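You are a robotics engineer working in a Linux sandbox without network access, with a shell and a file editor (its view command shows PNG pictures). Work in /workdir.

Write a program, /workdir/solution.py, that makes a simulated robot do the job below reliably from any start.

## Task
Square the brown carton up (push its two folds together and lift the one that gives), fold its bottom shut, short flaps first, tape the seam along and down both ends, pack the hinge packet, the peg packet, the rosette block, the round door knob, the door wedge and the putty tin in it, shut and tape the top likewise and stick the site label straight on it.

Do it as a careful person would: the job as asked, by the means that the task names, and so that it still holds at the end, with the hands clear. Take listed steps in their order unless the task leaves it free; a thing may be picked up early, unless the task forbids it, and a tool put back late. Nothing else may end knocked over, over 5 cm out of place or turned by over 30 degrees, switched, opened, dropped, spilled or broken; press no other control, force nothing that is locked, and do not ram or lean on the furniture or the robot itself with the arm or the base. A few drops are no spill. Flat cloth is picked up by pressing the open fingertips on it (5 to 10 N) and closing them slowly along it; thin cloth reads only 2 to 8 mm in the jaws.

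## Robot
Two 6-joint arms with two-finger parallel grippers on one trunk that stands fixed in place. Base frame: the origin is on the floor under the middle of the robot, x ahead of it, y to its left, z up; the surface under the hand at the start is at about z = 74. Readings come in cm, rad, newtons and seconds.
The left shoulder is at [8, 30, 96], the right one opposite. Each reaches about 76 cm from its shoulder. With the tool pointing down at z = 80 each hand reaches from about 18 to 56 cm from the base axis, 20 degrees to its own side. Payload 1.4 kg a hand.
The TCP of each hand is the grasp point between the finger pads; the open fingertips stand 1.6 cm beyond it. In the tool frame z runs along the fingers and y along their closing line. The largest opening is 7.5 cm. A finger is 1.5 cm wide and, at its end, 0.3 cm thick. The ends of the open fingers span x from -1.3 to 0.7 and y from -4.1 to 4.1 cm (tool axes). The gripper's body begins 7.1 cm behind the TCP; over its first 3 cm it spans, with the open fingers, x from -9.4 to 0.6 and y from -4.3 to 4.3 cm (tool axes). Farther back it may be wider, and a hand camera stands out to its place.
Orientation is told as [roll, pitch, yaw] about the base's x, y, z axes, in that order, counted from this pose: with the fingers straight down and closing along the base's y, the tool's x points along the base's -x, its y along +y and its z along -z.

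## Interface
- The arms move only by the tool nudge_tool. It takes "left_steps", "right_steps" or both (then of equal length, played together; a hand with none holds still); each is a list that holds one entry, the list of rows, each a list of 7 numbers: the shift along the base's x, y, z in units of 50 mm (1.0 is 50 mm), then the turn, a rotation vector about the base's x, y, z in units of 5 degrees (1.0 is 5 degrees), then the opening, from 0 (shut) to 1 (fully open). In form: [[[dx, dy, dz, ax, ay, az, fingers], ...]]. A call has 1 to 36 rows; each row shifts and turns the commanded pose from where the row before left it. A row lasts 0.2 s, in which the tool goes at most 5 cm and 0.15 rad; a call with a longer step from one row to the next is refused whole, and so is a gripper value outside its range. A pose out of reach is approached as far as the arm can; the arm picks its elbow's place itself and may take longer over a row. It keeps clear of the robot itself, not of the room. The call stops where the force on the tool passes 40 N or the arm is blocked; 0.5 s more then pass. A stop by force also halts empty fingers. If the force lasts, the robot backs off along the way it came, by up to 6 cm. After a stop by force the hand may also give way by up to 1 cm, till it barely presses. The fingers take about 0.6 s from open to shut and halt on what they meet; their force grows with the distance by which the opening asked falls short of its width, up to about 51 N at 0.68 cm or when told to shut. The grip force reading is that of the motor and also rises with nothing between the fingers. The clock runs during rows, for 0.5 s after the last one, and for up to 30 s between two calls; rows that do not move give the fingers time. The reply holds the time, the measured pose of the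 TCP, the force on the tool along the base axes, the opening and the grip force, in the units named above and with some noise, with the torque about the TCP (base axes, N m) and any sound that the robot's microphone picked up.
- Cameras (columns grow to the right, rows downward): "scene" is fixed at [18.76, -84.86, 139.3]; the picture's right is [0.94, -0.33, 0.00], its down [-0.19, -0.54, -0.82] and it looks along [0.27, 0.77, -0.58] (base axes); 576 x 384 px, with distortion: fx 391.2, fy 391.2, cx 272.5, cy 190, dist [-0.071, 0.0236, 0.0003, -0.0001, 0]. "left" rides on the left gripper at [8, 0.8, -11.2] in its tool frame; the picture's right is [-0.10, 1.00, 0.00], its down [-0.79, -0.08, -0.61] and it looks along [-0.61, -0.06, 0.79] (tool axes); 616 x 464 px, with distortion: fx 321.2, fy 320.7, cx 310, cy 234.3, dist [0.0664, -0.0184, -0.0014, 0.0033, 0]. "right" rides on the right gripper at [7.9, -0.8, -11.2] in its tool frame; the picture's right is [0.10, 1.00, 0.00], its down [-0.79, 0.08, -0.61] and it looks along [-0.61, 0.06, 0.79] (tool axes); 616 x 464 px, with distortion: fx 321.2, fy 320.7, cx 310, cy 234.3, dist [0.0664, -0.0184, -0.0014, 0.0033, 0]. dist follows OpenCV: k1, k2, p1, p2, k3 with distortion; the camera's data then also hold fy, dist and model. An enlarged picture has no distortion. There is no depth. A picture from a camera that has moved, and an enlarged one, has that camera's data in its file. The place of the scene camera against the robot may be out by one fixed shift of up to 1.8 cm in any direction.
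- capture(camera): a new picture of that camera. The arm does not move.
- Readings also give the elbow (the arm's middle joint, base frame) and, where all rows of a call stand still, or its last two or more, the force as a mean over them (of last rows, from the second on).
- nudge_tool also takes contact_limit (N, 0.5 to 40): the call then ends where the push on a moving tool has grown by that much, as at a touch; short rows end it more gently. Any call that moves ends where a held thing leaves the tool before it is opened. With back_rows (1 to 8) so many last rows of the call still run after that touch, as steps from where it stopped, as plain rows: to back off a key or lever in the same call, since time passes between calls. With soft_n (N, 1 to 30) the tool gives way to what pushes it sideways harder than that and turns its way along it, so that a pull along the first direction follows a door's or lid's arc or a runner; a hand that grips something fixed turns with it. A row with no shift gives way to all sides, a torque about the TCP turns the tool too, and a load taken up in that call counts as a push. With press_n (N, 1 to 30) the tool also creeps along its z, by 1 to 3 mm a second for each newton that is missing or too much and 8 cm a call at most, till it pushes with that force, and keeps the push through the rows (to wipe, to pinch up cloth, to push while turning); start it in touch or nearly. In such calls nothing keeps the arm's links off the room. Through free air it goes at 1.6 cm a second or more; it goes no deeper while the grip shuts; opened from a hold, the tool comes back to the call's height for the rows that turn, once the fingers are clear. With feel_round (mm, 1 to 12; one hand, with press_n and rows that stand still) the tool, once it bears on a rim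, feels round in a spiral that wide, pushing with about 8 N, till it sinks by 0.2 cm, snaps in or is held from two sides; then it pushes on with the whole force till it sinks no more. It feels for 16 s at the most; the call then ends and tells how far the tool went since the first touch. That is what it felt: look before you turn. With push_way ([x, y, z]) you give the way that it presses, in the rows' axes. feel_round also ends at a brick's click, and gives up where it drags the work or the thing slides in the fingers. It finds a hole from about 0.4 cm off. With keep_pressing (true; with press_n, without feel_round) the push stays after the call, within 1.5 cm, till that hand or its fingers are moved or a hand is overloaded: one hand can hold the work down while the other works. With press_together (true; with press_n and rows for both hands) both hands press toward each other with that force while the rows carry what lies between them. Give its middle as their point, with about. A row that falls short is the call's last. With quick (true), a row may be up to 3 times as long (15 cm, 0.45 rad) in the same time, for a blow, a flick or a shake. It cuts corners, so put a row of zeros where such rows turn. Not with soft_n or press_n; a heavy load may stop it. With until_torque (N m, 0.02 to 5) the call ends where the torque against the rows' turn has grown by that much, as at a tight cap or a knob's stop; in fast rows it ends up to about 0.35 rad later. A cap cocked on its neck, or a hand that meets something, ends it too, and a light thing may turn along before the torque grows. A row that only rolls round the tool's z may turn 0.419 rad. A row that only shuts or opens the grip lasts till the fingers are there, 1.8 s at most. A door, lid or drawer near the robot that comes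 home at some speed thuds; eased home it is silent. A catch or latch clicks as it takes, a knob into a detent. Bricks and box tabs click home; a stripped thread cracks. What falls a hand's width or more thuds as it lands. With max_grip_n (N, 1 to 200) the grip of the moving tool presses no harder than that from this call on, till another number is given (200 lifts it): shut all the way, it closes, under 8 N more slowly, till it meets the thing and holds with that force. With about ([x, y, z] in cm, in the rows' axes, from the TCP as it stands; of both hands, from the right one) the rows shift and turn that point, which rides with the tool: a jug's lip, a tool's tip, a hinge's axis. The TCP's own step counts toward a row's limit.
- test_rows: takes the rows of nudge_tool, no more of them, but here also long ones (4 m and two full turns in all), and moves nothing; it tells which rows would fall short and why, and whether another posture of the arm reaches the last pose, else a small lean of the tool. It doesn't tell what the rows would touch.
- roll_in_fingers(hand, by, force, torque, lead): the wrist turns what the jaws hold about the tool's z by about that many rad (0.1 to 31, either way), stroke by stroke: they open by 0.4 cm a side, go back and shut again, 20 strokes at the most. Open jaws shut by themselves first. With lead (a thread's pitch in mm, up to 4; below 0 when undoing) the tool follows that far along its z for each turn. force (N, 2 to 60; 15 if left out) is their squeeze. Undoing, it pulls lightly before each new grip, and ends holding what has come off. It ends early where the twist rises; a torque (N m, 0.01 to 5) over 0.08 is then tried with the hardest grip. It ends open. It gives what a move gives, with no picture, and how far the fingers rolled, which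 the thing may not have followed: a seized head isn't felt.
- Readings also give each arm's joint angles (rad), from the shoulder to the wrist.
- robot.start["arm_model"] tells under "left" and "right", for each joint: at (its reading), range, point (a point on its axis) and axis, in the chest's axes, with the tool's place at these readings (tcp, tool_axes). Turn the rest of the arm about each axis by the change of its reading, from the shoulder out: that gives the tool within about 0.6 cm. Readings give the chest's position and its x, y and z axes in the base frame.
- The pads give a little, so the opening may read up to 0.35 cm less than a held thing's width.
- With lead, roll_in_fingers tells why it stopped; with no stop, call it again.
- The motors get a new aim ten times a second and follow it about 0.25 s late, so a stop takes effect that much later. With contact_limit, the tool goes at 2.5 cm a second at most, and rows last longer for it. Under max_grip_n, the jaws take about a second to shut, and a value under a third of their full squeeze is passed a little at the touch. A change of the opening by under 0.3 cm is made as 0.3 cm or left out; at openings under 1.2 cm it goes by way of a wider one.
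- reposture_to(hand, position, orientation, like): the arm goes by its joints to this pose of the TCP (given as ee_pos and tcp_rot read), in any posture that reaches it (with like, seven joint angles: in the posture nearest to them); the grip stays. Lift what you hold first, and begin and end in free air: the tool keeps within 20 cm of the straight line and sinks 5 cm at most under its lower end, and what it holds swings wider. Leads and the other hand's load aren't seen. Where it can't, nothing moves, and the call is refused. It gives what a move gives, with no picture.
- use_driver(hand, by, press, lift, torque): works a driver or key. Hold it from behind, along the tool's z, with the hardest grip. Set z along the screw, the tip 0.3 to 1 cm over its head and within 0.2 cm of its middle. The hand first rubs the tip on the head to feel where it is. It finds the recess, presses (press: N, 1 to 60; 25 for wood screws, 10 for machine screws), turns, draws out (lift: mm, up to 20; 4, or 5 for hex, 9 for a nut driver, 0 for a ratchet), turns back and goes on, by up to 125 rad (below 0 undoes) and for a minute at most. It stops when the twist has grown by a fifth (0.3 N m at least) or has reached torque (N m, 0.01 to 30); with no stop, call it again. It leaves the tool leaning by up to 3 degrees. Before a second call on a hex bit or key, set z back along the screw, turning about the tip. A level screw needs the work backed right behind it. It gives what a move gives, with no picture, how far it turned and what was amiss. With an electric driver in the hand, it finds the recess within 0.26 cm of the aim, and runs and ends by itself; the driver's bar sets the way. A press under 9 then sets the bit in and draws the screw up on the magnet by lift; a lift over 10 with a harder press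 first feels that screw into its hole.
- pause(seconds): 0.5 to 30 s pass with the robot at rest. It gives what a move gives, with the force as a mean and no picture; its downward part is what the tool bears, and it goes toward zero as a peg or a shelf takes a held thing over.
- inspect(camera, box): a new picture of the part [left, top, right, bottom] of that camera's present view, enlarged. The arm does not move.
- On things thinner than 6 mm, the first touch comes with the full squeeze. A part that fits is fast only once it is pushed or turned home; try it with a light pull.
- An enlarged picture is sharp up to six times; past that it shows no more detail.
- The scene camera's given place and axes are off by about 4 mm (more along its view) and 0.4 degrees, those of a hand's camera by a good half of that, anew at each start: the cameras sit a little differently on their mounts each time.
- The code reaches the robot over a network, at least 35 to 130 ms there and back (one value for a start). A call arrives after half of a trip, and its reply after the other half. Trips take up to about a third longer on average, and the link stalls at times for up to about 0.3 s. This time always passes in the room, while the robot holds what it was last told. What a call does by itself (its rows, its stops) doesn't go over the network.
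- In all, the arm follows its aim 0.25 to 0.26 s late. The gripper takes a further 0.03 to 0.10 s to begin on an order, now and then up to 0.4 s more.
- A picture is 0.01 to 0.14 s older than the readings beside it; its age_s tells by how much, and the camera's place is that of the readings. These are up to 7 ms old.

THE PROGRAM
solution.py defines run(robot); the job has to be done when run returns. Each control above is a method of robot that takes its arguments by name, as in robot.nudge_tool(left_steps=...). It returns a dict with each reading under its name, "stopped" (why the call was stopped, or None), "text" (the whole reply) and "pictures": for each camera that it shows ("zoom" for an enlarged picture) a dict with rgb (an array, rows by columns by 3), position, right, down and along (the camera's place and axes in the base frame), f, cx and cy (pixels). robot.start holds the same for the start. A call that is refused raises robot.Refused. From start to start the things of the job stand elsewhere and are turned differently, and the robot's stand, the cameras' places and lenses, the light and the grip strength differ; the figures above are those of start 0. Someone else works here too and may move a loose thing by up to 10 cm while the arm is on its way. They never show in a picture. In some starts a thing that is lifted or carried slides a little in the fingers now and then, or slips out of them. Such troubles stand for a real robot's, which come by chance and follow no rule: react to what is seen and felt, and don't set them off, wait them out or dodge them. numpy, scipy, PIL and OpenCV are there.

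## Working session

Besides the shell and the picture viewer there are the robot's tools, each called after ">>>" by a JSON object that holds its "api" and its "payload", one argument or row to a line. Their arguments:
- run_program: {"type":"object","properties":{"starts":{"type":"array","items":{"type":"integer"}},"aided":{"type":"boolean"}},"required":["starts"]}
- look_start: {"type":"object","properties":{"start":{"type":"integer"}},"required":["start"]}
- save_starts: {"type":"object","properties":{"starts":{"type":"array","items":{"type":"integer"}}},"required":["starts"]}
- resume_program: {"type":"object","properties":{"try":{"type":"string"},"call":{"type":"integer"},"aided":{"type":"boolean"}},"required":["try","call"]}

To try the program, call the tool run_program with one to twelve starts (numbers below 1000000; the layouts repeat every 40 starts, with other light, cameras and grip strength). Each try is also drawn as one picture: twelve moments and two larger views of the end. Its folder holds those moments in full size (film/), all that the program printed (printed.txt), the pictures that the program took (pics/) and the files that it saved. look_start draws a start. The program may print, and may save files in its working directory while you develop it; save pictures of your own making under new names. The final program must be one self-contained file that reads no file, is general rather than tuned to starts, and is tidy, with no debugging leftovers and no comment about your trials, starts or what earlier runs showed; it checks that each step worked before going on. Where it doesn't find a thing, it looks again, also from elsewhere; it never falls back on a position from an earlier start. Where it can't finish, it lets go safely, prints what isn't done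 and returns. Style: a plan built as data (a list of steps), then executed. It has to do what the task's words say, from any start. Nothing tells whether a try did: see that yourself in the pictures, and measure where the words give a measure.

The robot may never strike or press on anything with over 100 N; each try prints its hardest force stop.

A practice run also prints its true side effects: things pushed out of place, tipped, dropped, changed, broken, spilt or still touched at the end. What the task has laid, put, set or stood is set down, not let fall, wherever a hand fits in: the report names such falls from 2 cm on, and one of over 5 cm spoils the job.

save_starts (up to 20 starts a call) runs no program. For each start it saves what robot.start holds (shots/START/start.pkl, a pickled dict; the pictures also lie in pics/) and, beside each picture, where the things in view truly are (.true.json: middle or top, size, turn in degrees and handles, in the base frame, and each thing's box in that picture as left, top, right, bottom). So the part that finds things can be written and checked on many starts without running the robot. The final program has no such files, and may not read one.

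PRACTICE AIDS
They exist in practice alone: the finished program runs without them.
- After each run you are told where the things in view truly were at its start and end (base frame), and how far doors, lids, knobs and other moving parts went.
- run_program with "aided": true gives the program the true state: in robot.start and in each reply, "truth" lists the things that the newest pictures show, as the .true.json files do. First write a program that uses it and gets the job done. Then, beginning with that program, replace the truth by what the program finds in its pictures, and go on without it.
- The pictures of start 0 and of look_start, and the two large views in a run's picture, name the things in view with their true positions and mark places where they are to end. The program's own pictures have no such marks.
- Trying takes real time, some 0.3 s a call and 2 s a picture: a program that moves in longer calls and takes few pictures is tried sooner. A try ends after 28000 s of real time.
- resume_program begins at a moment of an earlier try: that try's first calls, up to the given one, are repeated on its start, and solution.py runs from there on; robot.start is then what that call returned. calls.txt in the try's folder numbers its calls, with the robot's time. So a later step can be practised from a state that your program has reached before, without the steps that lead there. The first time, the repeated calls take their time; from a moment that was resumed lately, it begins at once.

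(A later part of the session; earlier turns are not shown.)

```bash
cd /workdir; cat src/h_pack.py src/y_mend.py src/z_plan.py
```

```text
# ---------------------------------------------------------------- packing

# Where each thing goes, across and along the carton, what it lies on, and how far it is slid along to get there.
# The short flaps must be able to dip in.
SLOTS = {'hinge packet': (-3.1, 1.0, None, 0), 'peg packet': (3.1, 0, None, 1.7),
         'rosette block': (-2.9, -7.5, None, 0), 'door wedge': (3.3, -7.9, None, 1.7),
         'round door knob': (3.1, 0, 'peg packet', 0), 'putty tin': (-3.1, 0, 'hinge packet', 0)}
BOTTOM_LAYER = [name for name, slot in SLOTS.items() if not slot[2]]
AFTER = {'peg packet': ['door wedge'], 'round door knob': BOTTOM_LAYER, 'putty tin': BOTTOM_LAYER}


def holding(thing, grip, up=0.0, twist=0.0):
    """The tool pose for a grip (turn against the thing, lean, how far short of its middle) on a thing."""
    yaw, lean, short = grip
    F = turn(Z, thing.yaw + yaw + twist)
    R = F @ rpy(0, -lean)
    pads = level(thing.centre, thing.foot + up + max(0.5, lean / 10 - 4.5) + cos(lean) + 0.7 * sin(lean)) - short * F @ X
    return pads - 0.6 * R[:, 2], R


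def hovering(thing, grip, twist):
    """Over a grip, and so far back that the camera has the thing in view."""
    yaw, lean, short = grip
    return holding(thing, (yaw, lean, short + max(0, lean - 25) / 6), 6, twist)


def grips(thing):
    """All grips across a thing, those nearest to its middle first."""
    period, spare = min(TURNS[thing.name], 180) or 15, (thing.size[0] / 2 - 1.3) * bool(TURNS[thing.name])
    found = []
    for yaw in range(0, 360, period):
        heavy = 1.4 * cos(yaw) * (thing.name == 'door wedge')
        found += [(abs(short - heavy) + abs(lean - 20) / 15, (yaw, lean, short)) for lean in range(0, 56, 5)
                  for short in np.arange(-4, 5) * 0.65 if abs(short) <= spare and abs(short - heavy) < 2.7]
    return [grip for _, grip in sorted(found)]


def free_grip(bot, thing, grip, twist=0.0, spare=0.5):
    """Whether the open hand can come down on a thing, with room to spare."""
    blocks = blocks_of(bot, thing.name)
    poses = [holding(thing, grip, 0, twist), holding(thing, grip, 6, twist), hovering(thing, grip, twist)]
    beyond = [(p + 2.5 * spare * unit(p - vec(6, 30, 96)), R) for p, R in poses]
    return reach('left', poses + beyond) > spare / 8 and all(clearance(bot, 'left', pose, 7.5, blocks) > spare for pose in poses)


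def way_in(box, name, grip):
    """The poses by which the hand lowers a thing into its slot, leaning a little away from the nearer wall."""
    across, along, under, slide = SLOTS[name]
    foot = TABLE + 2 * CARD + (ITEMS[under][2] if under else 0)
    slot = Thing(ITEMS[name], box.place + box.axes @ vec(across, along, 0), box.yaw - 90 - grip[0], foot, name)
    p, R = holding(slot, grip)
    rise, tilt, way = TABLE + 21 - foot, -9 if across > 0 else 6, []
    for up in (*line(rise, 2.8, 7), *[0.6] * bool(slide), 0):
        inward, tilted = (np.interp(up, [2, 9, rise], values) for values in ([0, across - 1.5, across - 1], [tilt, -10, -22]))
        way.append((p + box.axes @ vec(-inward, slide * bool(up), up), turn(box.axes[:, 1], tilted) @ R))
    return way, slot


def walls_of(box):
    u, v = line(0, 1, 24)[:, None, None], line(0, 1, 11)[:, None]
    return balls(np.vstack([(a + (b - a) * u + (d - a) * v).reshape(-1, 3) for a, b, _, d in box.panels()[:8]]), CARD / 2)


def packing_grips(box, thing):
    """The grips with which the hand fits into the open carton, down to the thing's slot."""
    walls = walls_of(box)

    @cache
    def room_for(lean, short):
        way = way_in(box, thing.name, (0, lean, short))[0]
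        hands = [body('left', joints('left', *pose)[0], thing.size[1] + 0.9) for pose in way]
        return min(20 * reach('left', way), *(gap(hand, walls) for hand in hands)) if hands[-1][36, 1] < box.place[1] + LONG else -9

    enough = min(0.45, max(room_for(*grip[1:]) for grip in grips(thing)) - 0.2)
    return [grip for grip in grips(thing) if room_for(*grip[1:]) > enough]


def require_hold(bot, name):
    require(abs(bot.left.opening - ITEMS[name][1] + 0.15) < 0.6, f'the {name} is not in the fingers')


def take(bot, name, grip, twist=0.0):
    """Grips a thing with the left hand and lifts it."""
    def plan():
        thing = bot.things[name]
        require(free_grip(bot, thing, grip, twist, 0.05), f'the {name} cannot be taken as it lies now', Shifted)
        return dict(left=(*hovering(thing, grip, twist), 1)), thing

    _, thing = approach(bot, name, plan)
    bot.known['target'] = name
    bot.limit_grip('left', GENTLE_GRIP)
    bot.go('left', holding(thing, grip, 6, twist), holding(thing, grip, 3, twist), settle=2)
    bot.go('left', holding(thing, grip, 0, twist), step=1, settle=1)
    low = bot.left.aim[0]
    bot.feel_down('left')
    sunk = bot.left.pose()[0][2] - low[2]
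    note('sunk', sunk)
    require(sunk < 0.7, f'the fingers have come down on the {name}')
    bot.go('left', (low + (sunk + 0.3) * Z, None, None, NONE), (None, None, 0), rest=4)
    show(bot, 'low', ['left'])
    spy_item(bot, name, 'shut', thing)
    require_hold(bot, name)
    p, R = holding(thing, grip)
    ends = [(thing.centre + thing.axes @ X * end * (thing.size[0] - thing.size[1]) / 2 - p) @ R for end in (-1, 1)]
    bot.left.hold(name, balls(ends, thing.size[1] / 2))
    bot.known['taken'] = grip, thing.varied([0, 0, twist])
    del bot.things[name]
    bot.go('left', holding(thing, grip, 6, twist), step=2)


def release(bot, name):
    bot.feel_down('left')
    bot.left.hold(None)
    bot.go('left', (None, None, (ITEMS[name][1] + 0.9) / 7.5, NONE), rest=3)


def set_down(bot, grip, place):
    travel(bot, left=(*holding(place, grip, 6), 0))
    bot.go('left', holding(place, grip, 2), settle=2)
    bot.go('left', holding(place, grip, 0), step=0.6)
    spy_item(bot, place.name, 'down', place)
    release(bot, place.name)
    bot.things[place.name] = place
    bot.go('left', holding(place, grip, 6))


def set_by(bot, name, grip, twist):
    """Moves a thing to the nearest place that is out of the way and from which it can be packed."""
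    thing, (front, _, left) = bot.things[name], bot.known['edges']
    box = Carton(bot.known['work place'], 0, lower=[90] * 4) if lying(bot) else bot.things['carton']
    wanted, blocks = packing_grips(box, thing), blocks_of(bot, name) + work_room(bot)
    places = [Thing(thing.size, vec(6, 30, 0) + turn(Z, bearing) @ X * radius, bearing + angle - grip[0], name=name)
              for radius in range(24, 50, 2) for bearing in range(-10, 61, 5) for angle in (0, 30, -30)]
    places = [place for place in places if place.centre[0] > front + 5 and place.centre[1] < left - 7
              and norm(place.centre - thing.centre) > 2]
    places.sort(key=lambda place: norm(place.centre - thing.centre) - 10 * min(7.5, room(balls([place.centre], 0), blocks)))
    for place in places:
        if free_grip(bot, place, grip, spare=1.0) and any(free_grip(bot, place, later, spare=1.1) for later in wanted[:12]):
            break
    else:
        raise Trouble(f'there is no room to set the {name} by')
    note('set by', name, grip, twist, place.centre, place.yaw)
    take(bot, name, grip, twist)
    set_down(bot, grip, place)


def work_room(bot):
    """The blocks in which the middle of a thing would be in the way of the work on the carton."""
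    blocks = [Thing((34, 40, 20), bot.known['work place'])]
    if still_flat(bot):
        blocks += [Thing((30, 44, 20), flat.place, flat.yaw) for flat in track_of(bot)] + [Thing((30, 51, 20), bot.known['squaring place'])]
    return blocks


def put_in(bot, name, grip):
    """Takes a thing and sets it down in its slot."""
    def plan():
        way = way_in(bot.things['carton'], name, grip)[0]
        return dict(left=(*way[0], 0), right=(*bot.right.aim, 1)), way

    note('put in', name, grip)
    take(bot, name, grip)
    _, way = approach(bot, 'carton', plan, refine=False)
    bot.go('left', *way[:7], step=2, settle=2)
    spy_item(bot, name, 'above', way_in(bot.things['carton'], name, grip)[1])
    bot.go('left', *way[7:], step=0.6)
    spy_item(bot, name, 'down', way_in(bot.things['carton'], name, grip)[1]); show(bot, 'down', ['left'])
    release(bot, name)
    bot.go('left', (way[-1][0] + 2.5 * Z,), *way[5::-1], step=2)
    spy_item(bot, name, 'in', way_in(bot.things['carton'], name, grip)[1]); spy(bot, 'in')


def any_grip(bot, thing, spare):
    """A grip and a twist against it with which the thing can be taken at all, if there is one."""
    options = ((grip, twist) for twist in (0, 15, -15, 25, -25) for grip in grips(thing))
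    return next((option for option in options if free_grip(bot, thing, *option, spare)), None)


def hook(thing, aside, lean):
    """The pose with the fingertips hooked over a thing's far top edge, and the way in which they draw it."""
    out, wedge = turn(Z, heading(thing.centre - vec(6, 30, 0)) + aside) @ X, thing.name == 'door wedge'
    ray = thing.centre - 1.8 * wedge * thing.axes[:, 0] + line(NONE, 7 * out, 71)
    edge = ray[thing.distance(ray) < 0][-1]
    height = np.interp((edge - thing.centre) @ thing.axes[:, 0], [-4.2, 4.2], [3.4, 0.3]) if wedge else thing.size[2]
    R = rpy(0, -lean, heading(out))
    return tip(level(edge + 1.5 * out, TABLE + max(1, height - (63 - lean) / 20)), R), R, -out


def drag(bot, name):
    """Draws a thing that is too far off for a grip toward the arm."""
    def merit(option):
        p, R, way = option
        blocks, track = blocks_of(bot, name), line(NONE, 8 * way, 5)
        free = [clearance(bot, 'left', (p + shift, R), 2.3, blocks, -1) + 1 for shift in track]
        free.append(room(balls(bot.things[name].centre + track[1:], 4), blocks) + 1)
        return 10 * min(0.15, reach('left', [(p - 0.8 * way, R)])) + 0.3 * min(2, *free)

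    def plan():
        p, R, way = max((hook(bot.things[name], aside, lean) for aside in (0, 12, -12, 25, -25) for lean in range(40, 61, 4)), key=merit)
        return dict(left=(p + 7 * way + 5 * Z, R, 1)), p, way

    _, p, way = approach(bot, name, plan)
    bot.known['target'] = name
    bot.go('left', (p + 3 * way + 5 * Z, None, 0.3), (p + 2 * Z,), step=1.5, settle=1)
    show(bot, 'over', ['left'])
    bot.go('left', (p,), (p, None, None, 2 * way - 3 * Z), (p + 8 * way,), step=0.4, rest=1)
    show(bot, 'drawn', ['left'])
    bot.go('left', (None, None, None, NONE), (p + 8 * way + 5 * Z,), step=1.5)
    bot.things[name] = bot.things[name].varied([*8 * way[:2], 0])
    find(bot, name, hands=['left'])


def bring_nearer(bot, things):
    """Makes one of the things easier to take: sets it by, or drags the nearest one where none can be gripped."""
    for spare in (0.5, 0.2):
        for thing in things:
            grip = any_grip(bot, thing, spare)
            if grip:
                return set_by(bot, thing.name, *grip)
    drag(bot, things[0].name)


def clear_work_place(bot):
    """Sets by what lies where the carton is to be made up."""
    for name in [*ITEMS] * 4:
        if room(balls([bot.things[name].centre], 0), work_room(bot)) < 0:
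            with suppress(Shifted):
                bring_nearer(bot, [bot.things[name]])


def pack_one(bot):
    """Packs the nearest thing whose turn it is. Where none can be taken as it lies, one is first brought nearer."""
    find(bot, 'carton')
    for _ in range(8):
        waiting = [bot.things[name] for name in ITEMS if name in bot.things]
        due = [thing for thing in waiting if not any(name in bot.things for name in AFTER.get(thing.name, ()))]
        due.sort(key=lambda thing: norm(thing.centre - vec(6, 30, TABLE)))
        with suppress(Shifted):
            for thing in due:
                for grip in packing_grips(bot.things['carton'], thing):
                    if free_grip(bot, thing, grip):
                        return put_in(bot, thing.name, grip)
            bring_nearer(bot, due)
    raise Trouble('the things cannot be brought within reach')


# ---------------------------------------------------------------- putting things right after trouble

def withdraw(bot, arm):
    """Takes the push off a hand and draws it back along its fingers, then upward till it is clear of all things."""
    (p, R), opening = arm.aim, max(arm.grip, 0.25) * (not arm.holds)
    way = [(p - 3 * R[:, 2] * (not arm.holds) + up * Z, R) for up in range(1, 25, 2)]
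    way = [pose for pose in way if joints(arm.hand, *pose)[1] > -0.05]
    free = [clearance(bot, arm.hand, pose, 7.5 * opening, blocks_of(bot), -1) > 2 for pose in [(p, R), *way]]
    bot.go(arm.hand, (None, None, opening, NONE), rest=2)
    if way and not free[0]:
        bot.go(arm.hand, *way[:(free + [True]).index(True)], step=1.5)


def let_go(bot, keep=None):
    """Sets down what the hands hold, but for one thing to keep, and takes them clear of the work."""
    bot.wait(1)
    for name, place in bot.lost.items():
        if name in SIZES:
            bot.things[name] = Thing((24, 24, 30) if name == 'gun' else (12, 12, 8), place, name=name)
    for arm in (bot.right, bot.left):
        if arm.holds in {'carton', 'label'} - {keep}:
            arm.hold(None)
        withdraw(bot, arm)
    if bot.right.holds == 'gun':
        lay_gun_by(bot)
    if bot.left.holds:
        set_down(bot, *bot.known['taken'])
    travel(bot, **{h: (*posture(h, REST), bot.arm[h].idle()) for h in HANDS})


def recover(bot):
    """Frees the hands, then finds out how the carton stands and where anything that has slipped out lies."""
    let_go(bot, keep='label')
    for name in list(bot.lost):
        if name in SIZES:
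            require(search(bot, name, HANDS, 40), f'the {name} is not found')
        del bot.lost[name]
    if 'carton' in bot.things:
        box = bot.things['carton']
        if box.upper[2] > 60 and not bot.known['taped']:
            bot.things['carton'] = box.but(upper=(90, 90, 48, 48))
        find(bot, 'carton', 'skew')


# ---------------------------------------------------------------- the plan

def always(bot):
    return True


def still_flat(bot):
    return bot.things['carton'].skew < -30 and lying(bot)


def lying(bot):
    return bot.things['carton'].pitch != 0


def closed_end_up(bot):
    return not lying(bot) and bot.things['carton'].lower[0] < 45


def short_flaps_up(bot):
    return min(bot.things['carton'].upper[:2]) < 70 or 'jammed' in bot.known


def long_flaps_up(bot):
    return min(bot.things['carton'].upper[2:]) < 80


def unheld(bot):
    return not norm(bot.left.push)


def label_on_feeder(bot):
    return 'label grip' not in bot.known or label_not_laid(bot) and refit(bot, 'feeder', watch(bot, 'feeder', ['right'], 0))


def label_not_laid(bot):
    return 'label' not in bot.known


def shut_and_tape(end, depth, hold):
    """The stages for one end of the carton; its short flaps are bent to `depth` degrees for `hold` seconds."""
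    strip = [(long_flaps_up, fold_long_flaps), (unheld, set_straight), (unheld, hold_down), (always, fetch_gun, REVERSED),
             (always, lay_tape), (always, cut_tape), (always, lay_gun_by), (always, check_strip)]
    return [(f'fold the {end} shut and tape its seam', [(short_flaps_up, fold_short_flaps, depth, hold), *strip]),
            ('turn the carton round', [(always, swap_ends)]),
            (f'tape the {end} down its other end', strip)]


# Each stage is an aim and its steps; each step is a condition, an action and the action's arguments.
PLAN = [
    ('calibrate the arms and cameras', [(always, calibrate)]),
    ('find the things', [(always, take_stock)]),
    ('lay the tape gun ready', [(always, park_gun)]),
    ('clear the work place', [(always, clear_work_place)]),
    ('square the carton up', [(still_flat, bring_carton), (still_flat, square_up), (lying, stand_up), (always, true_up)]),
    *shut_and_tape('bottom', 153, 3),
    ('turn the carton over', [(closed_end_up, lay_over), (lying, stand_up)]),
    *[(f'pack thing {number + 1} of {len(ITEMS)}', [(always, pack_one)]) for number in range(len(ITEMS))],
    *shut_and_tape('top', 138, 30),
    ('put the tape gun back', [(always, make_room_for_gun), (always, return_gun)]),
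    ('stick the label on', [(label_on_feeder, take_label), (label_not_laid, lay_label), (always, press_label)]),
]
ATTEMPTS = 4


def carry_out(bot, aim, steps):
    """Runs a stage; after trouble it puts things right and begins anew. Returns the trouble that remains, if any."""
    trouble = None
    for _ in range(ATTEMPTS):
        try:
            if trouble:
                print(f'Trying again to {aim}: {trouble}.')
                recover(bot)
            for condition, action, *arguments in steps:
                if condition(bot):
                    bot.known['carton before'] = bot.things.get('carton')
                    action(bot, *arguments)
            return None
        except (Trouble, bot.robot.Refused) as error:
            trouble = error
    return trouble


def run(robot):
    bot, undone = Bot(robot), []
    for number, (aim, steps) in enumerate(PLAN):
        trouble = carry_out(bot, aim, steps)
        if trouble:
            undone.append(f'{aim} ({trouble})')
            if not isinstance(trouble, Doubt):
                undone += [later for later, _ in PLAN[number + 1:]]
                break
    try:
        let_go(bot)
    except (Trouble, robot.Refused) as trouble:
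        undone.append(f'take the hands clear ({trouble})')
    print('Not done: ' + '; '.join(undone) + '.' if undone else 'The carton is packed, taped and labelled.')
```

```bash
cd /workdir; cat src/a_base.py
```

```text
"""Makes up a flat carton, packs it, tapes it shut and labels it, with two arms.

Lengths are in cm, angles in degrees (joint angles in rad), forces in N; all in the base frame.
"""
import re
from contextlib import suppress
from functools import cache

import cv2
import numpy as np
from scipy.sparse import coo_matrix
from scipy.sparse.csgraph import connected_components
from scipy.spatial.distance import cdist
from scipy.spatial.transform import Rotation

TABLE = 74.0
HANDS = ('left', 'right')
SIDE = {'left': 1.0, 'right': -1.0}
X, Y, Z = np.eye(3)
NONE = np.zeros(3)
DOWN = np.diag([-1.0, 1.0, -1.0])


class Trouble(Exception):
    """A step did not give what it should."""


class Doubt(Trouble):
    """A result does not look right, but the rest of the job can go on."""


class Shifted(Trouble):
    """A thing does not lie as the plan for it had assumed; nothing has been touched yet."""


def require(condition, message, kind=Trouble):
    if not condition:
        raise kind(message)


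# ---------------------------------------------------------------- geometry

def vec(*values):
    return np.array(values, float)


def norm(v):
    return np.linalg.norm(v, axis=-1)


def unit(v):
    return np.asarray(v, float) / norm(v)


def sin(degrees):
    return np.sin(np.radians(degrees))


def cos(degrees):
    return np.cos(np.radians(degrees))


def wrap(degrees, period=360):
    return (degrees + period / 2) % period - period / 2


def heading(v):
    return np.degrees(np.arctan2(v[1], v[0]))


def level(p, z):
    return vec(p[0], p[1], z)


def spin(v):
    """Rotation matrix of a rotation vector."""
    return cv2.Rodrigues(np.asarray(v, float))[0]


def rotvec(R):
    return Rotation.from_matrix(R).as_rotvec()


def turn(axis, degrees):
    return spin(unit(axis) * np.radians(degrees))


def rpy(roll=0.0, pitch=0.0, yaw=0.0):
    """Tool axes, counted from fingers down; a negative pitch points them ahead."""
    return turn(Z, yaw) @ turn(Y, pitch) @ turn(X, roll) @ DOWN


def frame(z, y):
    x = unit(np.cross(y, z))
    return np.column_stack([x, np.cross(unit(z), x), unit(z)])


def tip(p, R):
    """The TCP for fingertips at p."""
    return p - 1.6 * R[:, 2]


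# ---------------------------------------------------------------- the arms

LIMITS = np.array([[-2.58, 3.01], [-1.53, 2.05], [0.04, 3.05], [-1.53, 1.53], [0.04, 3.10], [-2.05, 2.05]])
STIFFNESS = vec(80, 80, 80, 11, 10, 10)
SLACK = vec(0.007, 0.020, 0.017, 0.017, 0.013, 0.013)
WRIST = vec(4.4, 0, 16.63)
FULL_GRIP, GENTLE_GRIP = 200, 30


def chain(hand, q):
    """Tool position and axes, and each joint's point and axis, at the joint angles q."""
    s = SIDE[hand]
    axes = [-s * Z, Y, Y, Y, s * X, s * Z]
    links = [vec(6, 30 * s, 96), 2 * X, 26.4 * Z, vec(24.5, 0, 6.0), -7.4 * Z, NONE]
    p, R, points, ways = NONE, np.eye(3), [], []
    for link, axis, angle in zip(links, axes, q - vec(0, 0, 1, 1, 1, 0) * np.pi / 2):
        p = p + R @ link
        points.append(p)
        ways.append(R @ axis)
        R = R @ spin(axis * angle)
    R = R @ DOWN
    return p + R @ WRIST, R, np.array(points), np.array(ways)


def joints(hand, p, R):
    """Joint angles for a tool pose, and their least distance from a limit (below 0: out of reach)."""
    s = SIDE[hand]
    w = p - R @ WRIST - vec(6, 30 * s, 96)
    azimuth = np.arctan2(w[1], w[0])
    L = spin(-azimuth * Z) @ R
    side = np.arcsin(np.clip(L[1, 2], -1, 1))
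    pitch = (np.arctan2(-L[2, 2], L[0, 2]) + 2.0) % (2 * np.pi) - 2.0
    M = (spin((pitch - np.pi / 2) * Y) @ spin(side * X)).T @ L @ DOWN
    r, h = np.hypot(w[0], w[1]) - 2 - 7.4 * np.cos(pitch), w[2] + 7.4 * np.sin(pitch)
    d, upper, lower = np.hypot(r, h), 26.4, np.hypot(24.5, 6.0)
    bend = np.arccos(np.clip((d * d - upper ** 2 - lower ** 2) / (2 * upper * lower), -1, 1))
    shoulder = np.arctan2(r, h) - np.arctan2(lower * np.sin(bend), upper + lower * np.cos(bend))
    elbow = bend + np.arctan2(6.0, 24.5)
    q = vec(-s * azimuth, shoulder, elbow, pitch - shoulder - elbow + np.pi / 2, np.pi / 2 + s * side,
            s * np.arctan2(M[1, 0], M[0, 0]))
    return q, min(np.min(q - LIMITS[:, 0]), np.min(LIMITS[:, 1] - q), (upper + lower - d) / 5)


def read_pose(reading, hand):
    return np.array(reading[hand + '_ee_pos']), rpy(*np.degrees(reading[hand + '_tcp_rot']))


class Arm:
    """One arm: where it is meant to be, and the command that brings its soft joints there."""

    def __init__(self, hand, reading):
        self.hand = hand
        self.offset, self.mount, self.table = np.zeros(6), np.zeros(6), None
        self.grip = min(1.0, reading[hand + '_opening'] / 7.5)
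        self.read(reading)
        self.sent, self.astray, self.squeeze = self.read_at, False, FULL_GRIP
        self.restart()
        self.hold(None)

    def hold(self, name, spheres=(), load=(0.0, NONE), point=1.2 * Z):
        """Notes what the hand holds: the spheres that fill it, its weight and middle, and its work point, in tool axes."""
        self.holds, self.width, self.load, self.point = name, self.opening, load, point
        self.held = np.reshape(spheres, (-1, 4))

    def has_lost(self, text):
        return self.holds and (f'({self.hand} hand): the held thing left' in text or self.opening < self.width / 2 - 0.05)

    def read(self, reading):
        self.read_at = read_pose(reading, self.hand)
        self.opening = reading[self.hand + '_opening']

    def restart(self):
        self.aim, self.way, self.bias, self.push = self.pose(), np.zeros(6), np.zeros(6), NONE

    def angles(self):
        return joints(self.hand, *self.read_at)[0] + self.offset

    def pose(self):
        return chain(self.hand, self.angles())[:2]

    def tips(self):
        p, R = self.pose()
        return p + 1.6 * R[:, 2]

    def idle(self):
        """The opening for a way through free air."""
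        return 0 if self.holds else 1

    def levers(self, q, point):
        p, R, points, axes = chain(self.hand, q)
        return np.cross(axes, p + R @ point - points) / 100

    def felt(self):
        """The hand's push on its work, from how far the joints trail their command."""
        q = self.angles()
        lag = joints(self.hand, *self.sent)[0] + self.offset - q - SLACK * self.way
        torque = STIFFNESS * lag - self.levers(q, self.load[1])[:, 2] * self.load[0]
        weight = 1 / (STIFFNESS * SLACK + 0.2)
        return np.linalg.lstsq(self.levers(q, self.point) * weight[:, None], torque * weight, rcond=None)[0]

    def command(self, q, push):
        """The pose to ask for; where a joint meets its limit, the others keep the work point in place."""
        torque = self.levers(q, self.point) @ push + self.levers(q, self.load[1])[:, 2] * self.load[0]
        wish = q - self.offset + SLACK * self.way + self.bias + torque / STIFFNESS
        held = np.clip(wish, LIMITS[:, 0], LIMITS[:, 1])
        if np.any(held != wish):
            levers = self.levers(q, self.point).T
            held[:3] += np.linalg.lstsq(levers[:, :3], levers @ (wish - held), rcond=0.08)[0]
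        return chain(self.hand, held)[:2]


def swing(hand, start, end, lift=0.0):
    """Waypoints from one pose to another, evenly through the joints."""
    q0, q1 = joints(hand, *start)[0], joints(hand, *end)[0]
    count = int(np.abs(q1 - q0).max() / 0.12) + 1
    way = []
    for share in np.arange(1, count + 1) / count:
        p, R = chain(hand, q0 + (q1 - q0) * share)[:2]
        way.append((p + Z * lift * np.sin(np.pi * share), R))
    return way


def finely(poses, stages):
    """The stages, with as many between them as keep every row within the robot's longest step."""
    fine = []
    for stage in stages:
        steps = [(p - p0, rotvec(R @ R0.T)) for (p0, R0, *_), (p, R, _) in zip(poses, stage)]
        count = max(int(max(norm(shift) / 4.9, norm(angle) / 0.147)) + 1 for shift, angle in steps)
        fine += [[(p - shift * rest, spin(-angle * rest) @ R, opening) for (p, R, opening), (shift, angle) in zip(stage, steps)]
                 for rest in np.arange(count)[::-1] / count]
        poses = stage
    return fine


def rows_of(start, goals):
    return [np.r_[(p - p0) / 5, np.degrees(rotvec(R @ R0.T)) / 5, opening].tolist()
            for (p0, R0, *_), (p, R, opening) in zip([start, *goals], goals)]


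class Bot:
    """The robot, with its readings and pictures put right by what the survey has found."""

    def __init__(self, robot):
        self.robot = robot
        self.arm = {h: Arm(h, robot.start) for h in HANDS}
        self.left, self.right = self.arm['left'], self.arm['right']
        self.heard = ''
        self.known = {}
        self.things = {}
        self.lost = {}

    def take(self, reply):
        for arm in self.arm.values():
            arm.read(reply)
        self.heard += ''.join(re.findall(r'heard:(.*\w)', reply['text']))
        return reply

    def wait(self, seconds):
        self.take(self.robot.pause(seconds=seconds))

    def limit_grip(self, hand, newtons):
        arm = self.arm[hand]
        if arm.squeeze != newtons:
            self.take(self.robot.nudge_tool(**{hand + '_steps': [[[0.0] * 6 + [arm.grip]]]}, max_grip_n=newtons))
            arm.squeeze = newtons

    def send(self, goals):
        """Plays (position, axes, opening) goals for each hand.

        Any stop sets the commands of both hands to their readings. After a harmless one they are taken up again.
        """
        hands, todo, mishaps = list(goals), list(zip(*goals.values())), 0
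        while todo:
            arms = [self.arm[h] for h in hands]
            todo = finely([arm.sent for arm in arms], todo)
            size = int(np.ceil(len(todo) / np.ceil(len(todo) / 36)))
            rows = {arm.hand + '_steps': [rows_of(arm.sent, part)] for arm, part in zip(arms, zip(*todo[:size]))}
            reply = self.take(self.robot.nudge_tool(**rows))
            stop, short = reply['stopped'] or '', 'out of reach' in reply['text']
            cut = re.search(r'row (\d+)', stop or reply['text']) if stop or short else None
            size = min(size, int(cut[1])) if cut else size
            for arm, (p, R, opening) in zip(arms, todo[size - 1]):
                arm.sent, arm.grip = (p, R), opening
                if f'{arm.hand} hand out of reach' in reply['text']:
                    arm.sent, arm.astray = arm.command(arm.angles(), arm.push), True
            if stop:
                still = [arm for arm in self.arm.values() if arm not in arms]
                hands += [arm.hand for arm in still]
                todo = [(*stage, *((*arm.sent, arm.grip) for arm in still)) for stage in todo]
                for arm in self.arm.values():
                    arm.sent = arm.read_at
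            emptied = [arm for arm in self.arm.values() if arm.has_lost(reply['text'])]
            mishaps += 3 if stop else bool(cut)
            if emptied or mishaps > 8 or stop and not re.search('left the tool|was blocked;', stop):
                for h in hands:
                    self.arm[h].restart()
                for arm in emptied:
                    self.lose(arm)
                raise Trouble('a move was stopped')
            todo = todo[size - bool(stop):]
            if len(todo) == 1 and '(right hand): the arm was blocked' in stop and self.right.load[0]:
                last = dict(zip(hands, todo[0]))
                self.set_command(self.right, *last['right'][:2])
                hands, todo = ['left'], [(last['left'],)]

    def set_command(self, arm, p, R):
        """Commands a pose near the present one outright, also where a load makes the arm trail it by far."""
        with suppress(self.robot.Refused):
            angles = Rotation.from_matrix(R @ DOWN).as_euler('xyz')
            self.take(self.robot.reposture_to(hand=arm.hand, position=p.tolist(), orientation=angles.tolist()))
            arm.sent, arm.astray = (p, R), False

    def lose(self, arm):
        """Notes where a thing has slipped out of a hand."""
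        name, (p, R) = arm.holds, arm.pose()
        self.lost[name] = p + R @ arm.load[1]
        arm.hold(None)
        raise Trouble(f'the {name} has slipped from the fingers')

    def move(self, left=None, right=None, step=3.0, turn_step=0.11, rest=0, settle=0):
        """Straight legs through waypoints (position, axes, opening, push); None keeps a value."""
        ways = {h: way for h, way in zip(HANDS, (left, right)) if way is not None}
        goals = {h: [] for h in ways}
        now = {h: (*self.arm[h].aim, self.arm[h].grip, self.arm[h].push) for h in ways}
        q = {h: joints(h, *self.arm[h].aim)[0] for h in ways}
        for k in range(max(len(way) for way in ways.values())):
            given = {h: (*(way[k] if k < len(way) else ()), *[None] * 4) for h, way in ways.items()}
            to = {h: [old if new is None else new for old, new in zip(now[h], given[h])] for h in ways}
            legs = {h: (to[h][0] - now[h][0], rotvec(to[h][1] @ now[h][1].T), to[h][3] - now[h][3]) for h in ways}
            count = max(int(max(norm(shift) / step, norm(angle) / turn_step, norm(push) / 2.5) - 1e-6) + 1
                        for shift, angle, push in legs.values())
            for h, (shift, angle, push) in legs.items():
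                arm = self.arm[h]
                for share in np.arange(1, count + 1) / count:
                    ahead = self.solve(h, now[h][0] + shift * share, spin(angle * share) @ now[h][1], to[h][2])
                    arm.way = np.clip(arm.way + (ahead - q[h]) / 0.002, -1, 1)
                    q[h] = ahead
                    goals[h].append((*arm.command(ahead, now[h][3] + push * share), to[h][2]))
            now = to
        for h in ways:
            goals[h] += goals[h][-1:] * rest
            self.arm[h].aim, self.arm[h].push = tuple(now[h][:2]), now[h][3]
        self.send(goals)
        for _ in range(settle):
            self.settle(ways)

    def regain(self):
        """In free air: gives a hand whose command is no longer known exactly a new one."""
        for arm in self.arm.values():
            if (arm.astray or norm(arm.pose()[0] - arm.aim[0]) > 3) and not norm(arm.push):
                self.set_command(arm, *arm.sent)

    def solve(self, hand, p, R, opening):
        q, margin = joints(hand, p, R)
        require(margin > -0.2, f'the {hand} hand cannot reach {np.round(p)}')
        return q

    def settle(self, hands):
        """Takes out what friction has left between the aim and the readings."""
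        goals = {}
        for h in hands:
            arm = self.arm[h]
            p, R = arm.pose()
            if norm(p - arm.aim[0]) > 0.12 or norm(rotvec(R @ arm.aim[1].T)) > 0.02:
                q = joints(h, *arm.aim)[0]
                gap = np.clip(q - arm.angles(), -0.05, 0.05)
                off = np.abs(gap) > 0.0015
                arm.bias = arm.bias + off * gap * np.where(gap * arm.way > 0, 0.9, 0.4)
                arm.way = np.where(off, np.sign(gap), arm.way)
                goals[h] = [(*arm.command(q, arm.push), arm.grip)] * 2
        if goals:
            self.send(goals)

    def feel_down(self, *hands):
        """Lowers hands that are nearly in touch till they bear lightly on what lies under them."""
        for _ in range(3):
            aims = {h: level(self.arm[h].aim[0], min(self.arm[h].aim[0][2], self.arm[h].pose()[0][2])) for h in hands}
            self.move(**{h: [(p, None, None, -3 * Z)] for h, p in aims.items()}, step=0.4, rest=1)

    def go(self, hand, *way, **options):
        self.move(**{hand: way}, **options)

    def both(self, way_of, **options):
        self.move(*(way_of(h) for h in HANDS), **options)

    def look(self, hand):
        return View(hand, self.robot.capture(camera=hand)['pictures'][hand], self.arm)
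```

```bash
cd /workdir; cat src/g_tape.py; cat dev/x8.py; cat dev/off.py; cat tmp/k1.py
```

```text
# ---------------------------------------------------------------- the tape gun

ROLLER, HANDLE, ROLL = vec(14.15, -5.05, 0), vec(-7, -1.7, 0.1), vec(3.4, 0.8, 0)
REVERSED = rpy(0, 0, 180)
CAMERA_DROOP = 1.2
GUN = np.array([(u, -1.7, 0, 1.9) for u in (-13.8, -11, -8, -5)]
               + [(*(ROLL + 2.8 * turn(Z, angle) @ X), 3.0) for angle in range(0, 360, 60)]
               + [(10, -3, 0, 2.9), (14.15, -5, 1.5, 1.4), (14.15, -5, -1.5, 1.4)])


def hold_of(gun, grip, up=0.0):
    return gun.centre + gun.axes @ HANDLE + up * Z, gun.axes @ grip


def carrying_grip(home):
    """The fingers point the farther ahead, the farther away the gun belongs."""
    return rpy(0, np.interp(home.centre[0], [40, 52], [-12, -35]), 0)


def taping_place(bot):
    """A little to the right of the work place, as far as the feeder leaves room for the gun."""
    places = [vec(max(40, bot.known['work place'][0]), y, TABLE) for y in (-5, -4, -3, -2, -1)]
    return max(places, key=lambda place: min(4.0, bot.things['feeder'].distance(place + vec(0, -17.6, 9))))


def parking_place(bot):
    """A free place where the gun lies across the right arm, so that the hand can take it either way round."""
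    place = taping_place(bot)
    fixed = [bot.things['feeder'], Thing((30, 34, 27), place + 2 * Y)]
    lying = fixed + [Thing((27, 45, 2), flat.place, flat.yaw) for flat in track_of(bot)[::3]]
    lying.append(Thing((16, 12, 8), bot.known['squaring place'] - vec(3, 24, 0)))
    choices = []
    for radius in range(18, 49, 2):
        for bearing in range(-80, 40, 4):
            for across in (-110, -100, -90, -80, -70, 70, 80, 90, 100, 110):
                axes = turn(Z, bearing + across)
                gun = Thing(SIZES['gun'], vec(6, -30, 0) + turn(Z, bearing) @ X * radius - axes @ HANDLE, bearing + across, name='gun')
                spheres = moved(GUN, gun.centre, axes)
                on_table = min(spheres[4:, 0].min() - bot.known['edges'][0], spheres[4:, 1].min() - bot.known['edges'][1])
                choices.append((min(room(spheres, lying), on_table + 1, 5.0), gun))
    best = (-np.inf, None)
    for free, gun in sorted(choices, key=lambda c: (-c[0], norm(c[1].centre - bot.things['gun'].centre))):
        if free <= best[0]:
            break
        poses = [hold_of(gun, grip, up) for grip in (carrying_grip(bot.things['gun']), REVERSED) for up in (0, 8)]
        hands = [PLATFORM, fixed[0], Thing((17.4, 24.4, 19.2), place)]
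        if reach('right', poses) > 0.08:
            free = min(free, *(1 + room(body('right', joints('right', *pose)[0], 5)[:-3], hands) for pose in poses))
            best = max(best, (free, gun), key=lambda choice: choice[0])
    require(best[0] > -1, 'there is no room to lay the tape gun by')
    note('park', best[0], best[1].centre, best[1].yaw)
    return best[1]


def hold_gun(bot, shift, axes):
    bot.known['gun in hand'] = shift, axes
    bot.right.hold('gun', moved(GUN, shift, axes), (4.2, shift + axes @ X), shift + axes @ ROLLER)


def take_gun(bot, grip):
    def plan():
        p, R = hold_of(bot.things['gun'], grip)
        return dict(right=(p - 5 * R[:, 2] + 2 * Z, R, 1)), p, R

    _, p, R = approach(bot, 'gun', plan)
    gun, arm = bot.things['gun'], bot.right
    bot.known['target'] = 'gun'
    bot.go('right', (p - 3.5 * R[:, 2], R, 0.8), settle=1)
    bot.go('right', (p,), step=1, settle=1)
    bot.go('right', (None, None, 0), rest=4)
    require(1.5 < arm.opening < 2.9, 'the handle of the tape gun is not in the fingers')
    p, R = arm.pose()
    shift, axes = R.T @ (gun.centre - p), grip.T
    shift[1] = -(axes @ HANDLE)[1]
    hold_gun(bot, shift, axes)
    bot.known.setdefault('home of the gun', bot.things['gun'])
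    del bot.things['gun']
    spy_gun(bot, 'taken')
    bot.go('right', (arm.aim[0] + 9 * Z,), step=2)


def gun_pose(bot, point, at, axes):
    """The tool pose that brings a point of the held gun to a place, with the gun's axes as given."""
    shift, held = bot.known['gun in hand']
    R = axes @ held.T
    return at - axes @ point - R @ shift, R


def lay_gun(bot, gun):
    p, R = gun_pose(bot, NONE, gun.centre, gun.axes)
    travel(bot, right=(p + 9 * Z, R, 0))
    bot.go('right', (p + 3 * Z,), settle=1)
    spy_gun(bot, 'over')
    bot.go('right', (p,), step=0.6, rest=1)
    bot.right.hold(None)
    bot.things['gun'] = gun
    bot.known['target'] = 'gun'
    bot.go('right', (None, None, 0.7), rest=3)
    bot.go('right', (p - 5 * R[:, 2] + 2 * Z,))
    spy_gun(bot, 'laid')


def gun_room(bot, gun, grip):
    """The room and reach, as one figure, that the hand has for taking the gun from a place or laying it there."""
    poses = [hold_of(gun, grip, up) for up in (0, 8)]
    return min(20 * reach('right', poses), *(clearance(bot, 'right', pose, 6, blocks_of(bot, 'gun'), -1) for pose in poses))


def park_gun(bot):
    """Takes the gun from wherever it lies to its parking place."""
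    gun = find(bot, 'gun', hands=['right'])
    if 'parking place' not in bot.known:
        bot.known['parking place'] = parking_place(bot)
    place = bot.known['parking place']
    options = [carrying_grip(gun)] + [rpy(roll, pitch, yaw) for roll in (0, 15, -15) for pitch in (-12, -35, 0, 20) for yaw in (0, 180)]
    take_gun(bot, max(options, key=lambda grip: min(0.5, gun_room(bot, gun, grip), gun_room(bot, place, grip))))
    lay_gun(bot, place)


def fetch_gun(bot, grip):
    """Takes the gun by a given grip; where it has come to lie badly for that, it is first parked anew."""
    gun = find(bot, 'gun', hands=['right'])
    if gun_room(bot, gun, grip) < 0 and norm(hold_of(gun, grip)[0] - hold_of(bot.known['parking place'], grip)[0]) > 3:
        park_gun(bot)
    take_gun(bot, grip)


def make_room_for_gun(bot):
    """Slides the carton to the left as far as the gun and the hand that holds it need."""
    home, box = bot.known['home of the gun'], find(bot, 'carton')
    hand = body('right', joints('right', *hold_of(home, carrying_grip(home)))[0], 5.5)
    spheres = np.vstack([hand, moved(GUN, home.centre, home.axes)])
    shift = next(y for y in range(30) if room(spheres, [box.but(place=box.place + y * Y).block()]) > 3.5)
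    if shift:
        swivel(bot, LONG, 0, box.yaw + 90, 0, box.place + (shift + 1) * Y)


def return_gun(bot):
    home = bot.known['home of the gun']
    fetch_gun(bot, carrying_grip(home))
    lay_gun(bot, home)
    gun = find(bot, 'gun', hands=['right'])
    require(norm(gun.centre - home.centre) < 4 and abs(wrap(gun.yaw - home.yaw)) < 20, 'the tape gun is not back in its place')


def hold_down(bot):
    """The left hand presses on both long flaps, on the left half of the seam."""
    box = bot.things['carton']
    R = end_on(box.axes[:, 1], 40)
    p = tip(box.centre + 6 * box.axes[:, 1] + (WALL + CARD) * Z, R)
    travel(bot, left=(p + 4 * Z, R, 0.65))
    bot.go('left', (p + Z,), (p,), (None, None, None, -16 * Z), step=1)


def rolling(bot, y, z, lean, push=NONE):
    """The waypoint with the gun's roller so far along the seam from its middle, and so high over it."""
    box = bot.things['carton']
    along = box.axes[:, 1]
    u, v = along * sin(lean) - Z * cos(lean), -along * cos(lean) - Z * sin(lean)
    at = box.centre + y * along + (WALL + CARD + z) * Z
    return *gun_pose(bot, ROLLER, at, np.column_stack([u, v, np.cross(u, v)])), 0, push


def roller_at(bot):
    """How far beside the seam, along it from its middle and over it the readings put the roller."""
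    box, (p, R) = bot.things['carton'], bot.right.pose()
    return (p + R @ bot.right.point - box.centre) @ box.axes - (WALL + CARD) * Z


def sight_roller(bot):
    """The left camera sees the gun's roller; that tells how the gun has shifted in the other hand."""
    view, (p, R), (shift, axes) = bot.look('left'), bot.right.pose(), bot.known['gun in hand']
    rows, columns, (down, _, across) = line(-6, 6, 121), line(-11, 11, 221), (R @ axes).T
    grid = p + R @ bot.right.point + rows[:, None, None] * down + columns[:, None] * across
    orange = likeness(tones(view.sample(view.rgb, grid)) - view.table, 'orange')
    orange = cv2.morphologyEx(np.float32(orange), cv2.MORPH_CLOSE, np.ones((15, 1)))
    pattern = np.pad(np.ones((25, 47), np.float32), ((0, 8), (8, 8)), constant_values=-1)
    match = cv2.matchTemplate(orange, pattern, cv2.TM_CCORR) / pattern.size
    row, column = np.unravel_index(match.argmax(), match.shape)
    lower, aside = rows[row + 14] - CAMERA_DROOP, columns[column + 31]
    note('   sight', match.max(), lower, aside); spy_gun(bot, 'sight'); note(roller_at(bot))
    if match.max() > 0.4:
        F = turn(axes[:, 1], -np.degrees(aside / (ROLLER - HANDLE)[0]))
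        hold_gun(bot, F @ shift + lower * axes[:, 0], F @ axes)


def start_tape(bot, aside):
    """Rolls up the right end wall, over the edge and on to the middle of the seam. True if the tape has stuck."""
    across, along, _ = bot.things['carton'].axes.T

    def roll(*stages, **options):
        ways = [rolling(bot, *stage) for stage in stages]
        bot.go('right', *[(p + aside * across, *rest) for p, *rest in ways], **options)
        spy_gun(bot, 'roll'); note(roller_at(bot))
        return roller_at(bot)

    roll((-15, -6.8, 8), step=1.5, settle=2)
    bot.heard = ''
    wall = roll((-13.4, -6.8, 8), (-13.4, -6.8, 8, 4.5 * along), step=0.6, rest=1)[1]
    note('wall', wall + 13.4)
    bot.things['carton'] = bot.things['carton'].but(place=bot.things['carton'].place + np.clip(wall + 13.4, -1.2, 1.2) * along)
    roll((-13.4, -6.4, 8, 7.5 * along), (-13.4, -2.2, 8, 7.5 * along), (-13.4, -1.5, 8, 3 * along), (-13.7, -0.8, 8), step=0.6)
    if 'rip' in bot.heard:
        bot.heard = ''
        roll((-13.6, 2, 5), (-10.6, 2.4, 0), step=0.8, settle=1)
        y = roll((-10.6, 1.2, 0), (-10.4, 1.2, 0, 1.5 * along - 8 * Z), (-1, 1.2, 0, along - 8 * Z), step=0.6)[1]
        if abs(y + 1) < 3 and bot.heard.count('rip') > 1 and 'snap' not in bot.heard:
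            return True
    _, y, z = roller_at(bot)
    roll((y, z, 5), (y - 2, z + 0.5, 5), (y - 2.5, 4, 5), (-16, 4, 8), step=1)
    return False


def lay_tape(bot):
    """Rolls a strip up the right end wall and along the whole seam; the left hand makes way once the tape holds."""
    along = bot.things['carton'].axes[:, 1]
    travel(bot, right=rolling(bot, -16, 4, 8)[:3])
    for aside in (0.3, 0.3, -1.2, 1.8):
        bot.go('right', rolling(bot, -15.5, 3.2, 8), settle=1)
        sight_roller(bot)
        if start_tape(bot, aside):
            break
    else:
        raise Trouble('the tape does not stick')
    p, R = bot.left.aim
    bot.go('left', (None, None, None, NONE), (p + 3 * Z,), step=1)
    bot.go('left', (p + 5 * Z + 10 * along,), *swing('left', (p + 5 * Z + 10 * along, R), posture('left', ASIDE), 3), step=4.5)
    stages = (10.5, 1.2, 5, along - 8 * Z), (11.7, 1.2, 8, along - 6 * Z), (13, 1.4, 10)
    bot.go('right', *[rolling(bot, *stage) for stage in stages], step=1)
    spy_gun(bot, 'end')
    bot.known['taped'] = True


def cut_tape(bot):
    """Lowers the roller beyond the far edge till the blade behind it meets the tape."""
    for y, lean in ((14.6, 10), (15.6, 20), (14.2, 25)):
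        for z in np.arange(-0.8, -5, -0.8):
            if not bot.heard.endswith('snap'):
                bot.go('right', *[rolling(bot, y, 1.5, lean)] * int(z > -1), rolling(bot, y, z, lean), step=0.6, rest=1)
                spy_gun(bot, 'cut')
        cut = bot.heard.endswith('snap')
        bot.go('right', rolling(bot, y, 2, lean), step=1)
        if cut:
            return bot.go('right', rolling(bot, 15, 5, 5), rolling(bot, -12, 7, 0), step=4)
    raise Trouble('the tape is not cut')


def taped(bot, views, points, across):
    """The share of the points in view on the carton at which a picture shows tape, which is less blue than the card beside it."""
    found, in_view = np.zeros((2, len(points)), bool)
    for view in views:
        spots = np.array([points + aside * across for aside in (-6, -0.4, 0.4, 6)])
        shown = (view.sample(view.free, spots) > 250).all(0)
        shown &= first_hit(view.eye, points, bot.things['carton'].shape()[0]) > 0.985
        blue = tones(view.sample(view.rgb, spots))[..., 2]
        found |= shown & (blue[[1, 2]].max(0) < blue[[0, 3]].mean(0) - 0.15)
        in_view |= shown
        note('   tape', view.camera, np.where(shown, (blue[[1, 2]].max(0) - blue[[0, 3]].mean(0)) * 100, 99).round().astype(int))
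    return found.sum() / max(in_view.sum(), len(points) / 2)


def lay_gun_by(bot):
    lay_gun(bot, bot.known['parking place'])


def check_strip(bot):
    """Looks whether the strip runs up the right end and along the seam."""
    box = find(bot, 'carton')
    views, (across, along, _) = bot.known['last views'], box.axes.T
    top = box.centre + (WALL + CARD) * Z
    end = top - (LONG + CARD) * along
    require(taped(bot, views, line(end - Z, end - 4 * Z, 6), across) > 0.8, 'the tape is not down the end of the carton', Doubt)
    require(taped(bot, views, line(end + along, top + 9 * along, 20), across) > 0.8, 'the tape is not along the seam', Doubt)
def told(bot, name):
    P = bot.robot; P.capture(camera='scene'); t = P.truth.get(ALIAS.get(name, name))
    note('DROP', name, '' if t['name'] in P.fresh else 'STALE', {k: v for k, v in t.items() if k not in ('name', 'size')})
def drop(bot, hand, way, share):
    n = max(1, int(len(way) * share)); name = bot.arm[hand].holds; bot.arm[hand].hold(None)
    bot.go(hand, *way[:n], *[(p, R, 1) for p, R, _ in way[n:n + 3]], (None, None, 1), step=4.5, turn_step=0.14, rest=5)
    note('dropped', name, share, way[n - 1][0]); return name
def drop_gun(bot):
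    chance = np.random.default_rng(int(bot.robot.t * 1000))
    way = route(bot, 'right', rolling(bot, -16, 4, 8)[:2], 0, blocks_of(bot) + [Limb(bot.left)])
    drop(bot, 'right', way, chance.uniform(0.3, 1))
    bot.things['gun'] = Thing((24, 24, 15), bot.right.aim[0], name='gun'); bot.lost['gun'] = bot.right.aim[0]
    let_go(bot); bot.things['carton'] = bot.things['carton'].but(upper=(90, 90, 48, 48)); bot.lost.clear()
    look_round(bot, HANDS, 0); told(bot, 'gun')
def drop_items(bot):
    chance = np.random.default_rng(int(bot.robot.t * 1000)); box = Carton(bot.known['work place'], 0, lower=[90] * 4)
    for name in ITEMS:
        with suppress(Trouble):
            grip = any_grip(bot, bot.things[name], 0.5)
            if not grip: continue
            take(bot, name, *grip); p, R = bot.left.aim
            end = way_in(box, name, grip[0])[0][0]; end = end[0] + 14 * Y + 3 * Z, end[1]
            drop(bot, 'left', route(bot, 'left', end, 0, blocks_of(bot)), chance.uniform(0.2, 1))
            bot.look('left'); told(bot, name)
            t = to_robot(bot, true_thing(bot.robot.truth, name)); bot.things[name] = Thing((9, 9, 6), t.centre, name=name)
    look_round(bot, ['left'], 0)
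    for name in ITEMS: told(bot, name)
def run(robot): dev_play(robot, PLAN[:5] + [(PLAN[5][0], PLAN[5][1][:5]), ('drop', [(always, drop_gun)]), ('drop', [(always, drop_items)])], 2)
"""offline: from off import *  -> all of src + views(run)"""
import sys,glob,pickle,os,json,time,numpy as np
np.set_printoptions(precision=2,suppress=True,linewidth=170,legacy='1.25')
exec(''.join(open(f).read() for f in sorted(glob.glob('/workdir/src/*.py'))))
def note(*a): print(*a)
import types
SOL = sys.modules['sol'] = types.ModuleType('sol')
for _c in (Thing, Carton, Label): _c.__module__ = 'sol'; setattr(SOL, _c.__name__, _c)
def views(run,pick=lambda v:True):
    d=f'/workdir/runs/{run}'; D=pickle.load(open(d+'/views.pkl','rb'))
    if not os.path.exists(d+'/sums.pkl'): pickle.dump({int(cv2.imread(f).sum()):f for f in glob.glob(d+'/pics/*.png')},open(d+'/sums.pkl','wb'))
    S=pickle.load(open(d+'/sums.pkl','rb')); out=[]
    for w in D['views']:
        v=View.__new__(View); v.__dict__.update(w)
        if not pick(v) or v.sum not in S: continue
        v.file=S[v.sum]; v.rgb=cv2.imread(v.file)[...,::-1].copy(); v.free=np.full(v.rgb.shape[:2],255,np.uint8)
        v.maps={}
        if v.camera in HANDS: cv2.fillPoly(v.free,[FINGER_OUTLINE],0)
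        if hasattr(v,'table'): v.hide_arms()
        out.append(v)
    return out,D
def mont(ims,cols,width,f='/workdir/tmp/m.png'):
    ims=[cv2.resize(i if i.ndim==3 else cv2.cvtColor(i,cv2.COLOR_GRAY2RGB),(width,int(width*ims[0].shape[0]/ims[0].shape[1])),interpolation=cv2.INTER_AREA) for i in ims]; ims+=[ims[0]*0]*(-len(ims)%cols)
    cv2.imwrite(f,np.vstack([np.hstack(ims[i:i+cols]) for i in range(0,len(ims),cols)])[...,::-1])
def recal(run):
    """survey views of a run, calibrated afresh (cached)"""
    V,D=views(run); f=f'/workdir/runs/{run}/cal.pkl'; V=V[:22]
    if not os.path.exists(f):
        for v in V: v.eye,v.axes=v.given
        found,_=adjust(V[1:]); V[0].correct(None,found['scene'][1]); pickle.dump((found,[(v.eye,v.axes) for v in V]),open(f,'wb'))
    found,P=pickle.load(open(f,'rb'))
    for v,p in zip(V,P): v.eye,v.axes=p; v.arms={h:(q+found[h][0],o) for h,(q,o) in v.arms.items()}
    return V,D
def poly(im,v,P,col=(0,255,0),k=1,closed=True):
    P=np.array(P); Q=np.vstack([np.linspace(a,b,12) for a,b in zip(P,np.roll(P,-1,0))][:None if closed else -1]); px=v.project(Q)*k+(k-1)/2
    for a,b in zip(px,px[1:]):
        if np.isfinite(a+b).all() and abs(a).max()<1e4: cv2.line(im,tuple((a*16).astype(int)),tuple((b*16).astype(int)),col,1,cv2.LINE_AA,4)
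def drawblock(im,v,t,col=(0,255,0),k=1):
    C=lambda z:[t.centre+t.axes@(t.size/2*vec(a,b,z)) for a,b in((1,1),(1,-1),(-1,-1),(-1,1))]
    poly(im,v,C(1),col,k); poly(im,v,C(-1),col,k)
    for a,b in zip(C(1),C(-1)): poly(im,v,[a,b],col,k,False)
def snap(run,name,nth=0):
    S=[s for s in pickle.load(open(f'/workdir/runs/{run}/state.pkl','rb')).values() if s['name']==name][nth]
    b=Bot.__new__(Bot); b.arm={h:Arm.__new__(Arm) for h in HANDS}
    for h in HANDS: b.arm[h].__dict__.update(S['arms'][h])
    b.left,b.right=b.arm['left'],b.arm['right']; b.things,b.known=S['things'],S['known']; return b

def draw(v,things,col=(0,255,0),im=None):
    im=(v.rgb*np.where(v.free>0,1,.6)[...,None]).astype(np.uint8) if im is None else im
    for t in things:
        pr=Probe(t); w,_,o=pr.weights(t,v,[]); P=v.project(pr.points(t)[:len(w)])
        for p,oo in zip(P[w>0],o[w>0]): cv2.circle(im,tuple((p*16).astype(int)),16,col if oo else (255,0,255),-1,cv2.LINE_AA,4)
    return im
import sys; sys.path.insert(0,'dev')
from off import *
ims=[]
for s,name in ((5,'round door knob'),(12,'round door knob'),(14,'putty tin'),(25,'rosette block'),(21,'door wedge'),(12,'putty tin')):
    V,D=views(f'115_start{s}', lambda v: v.tag=='drop_items'); tf=snap(f'115_start{s}','take_stock').known['tf']
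    c=turn(Z,tf[2])@vec(*D['truth'][name]['centre'])+vec(*tf[:2],0); V=V[-10:]
    V=[v for v in V if v.sample(v.free,c[None,None])[0,0]>0]; V.sort(key=lambda v:norm(v.eye-c))
    for v in V[:3]+V[:1]*(3-len(V)):
        p=v.project(c[None])[0].astype(int); ims.append(np.pad(v.rgb,((50,50),(50,50),(0,0)))[p[1]:p[1]+100,p[0]:p[0]+100])
mont([cv2.resize(i,(200,200),interpolation=cv2.INTER_CUBIC) for i in ims],6,200)
```

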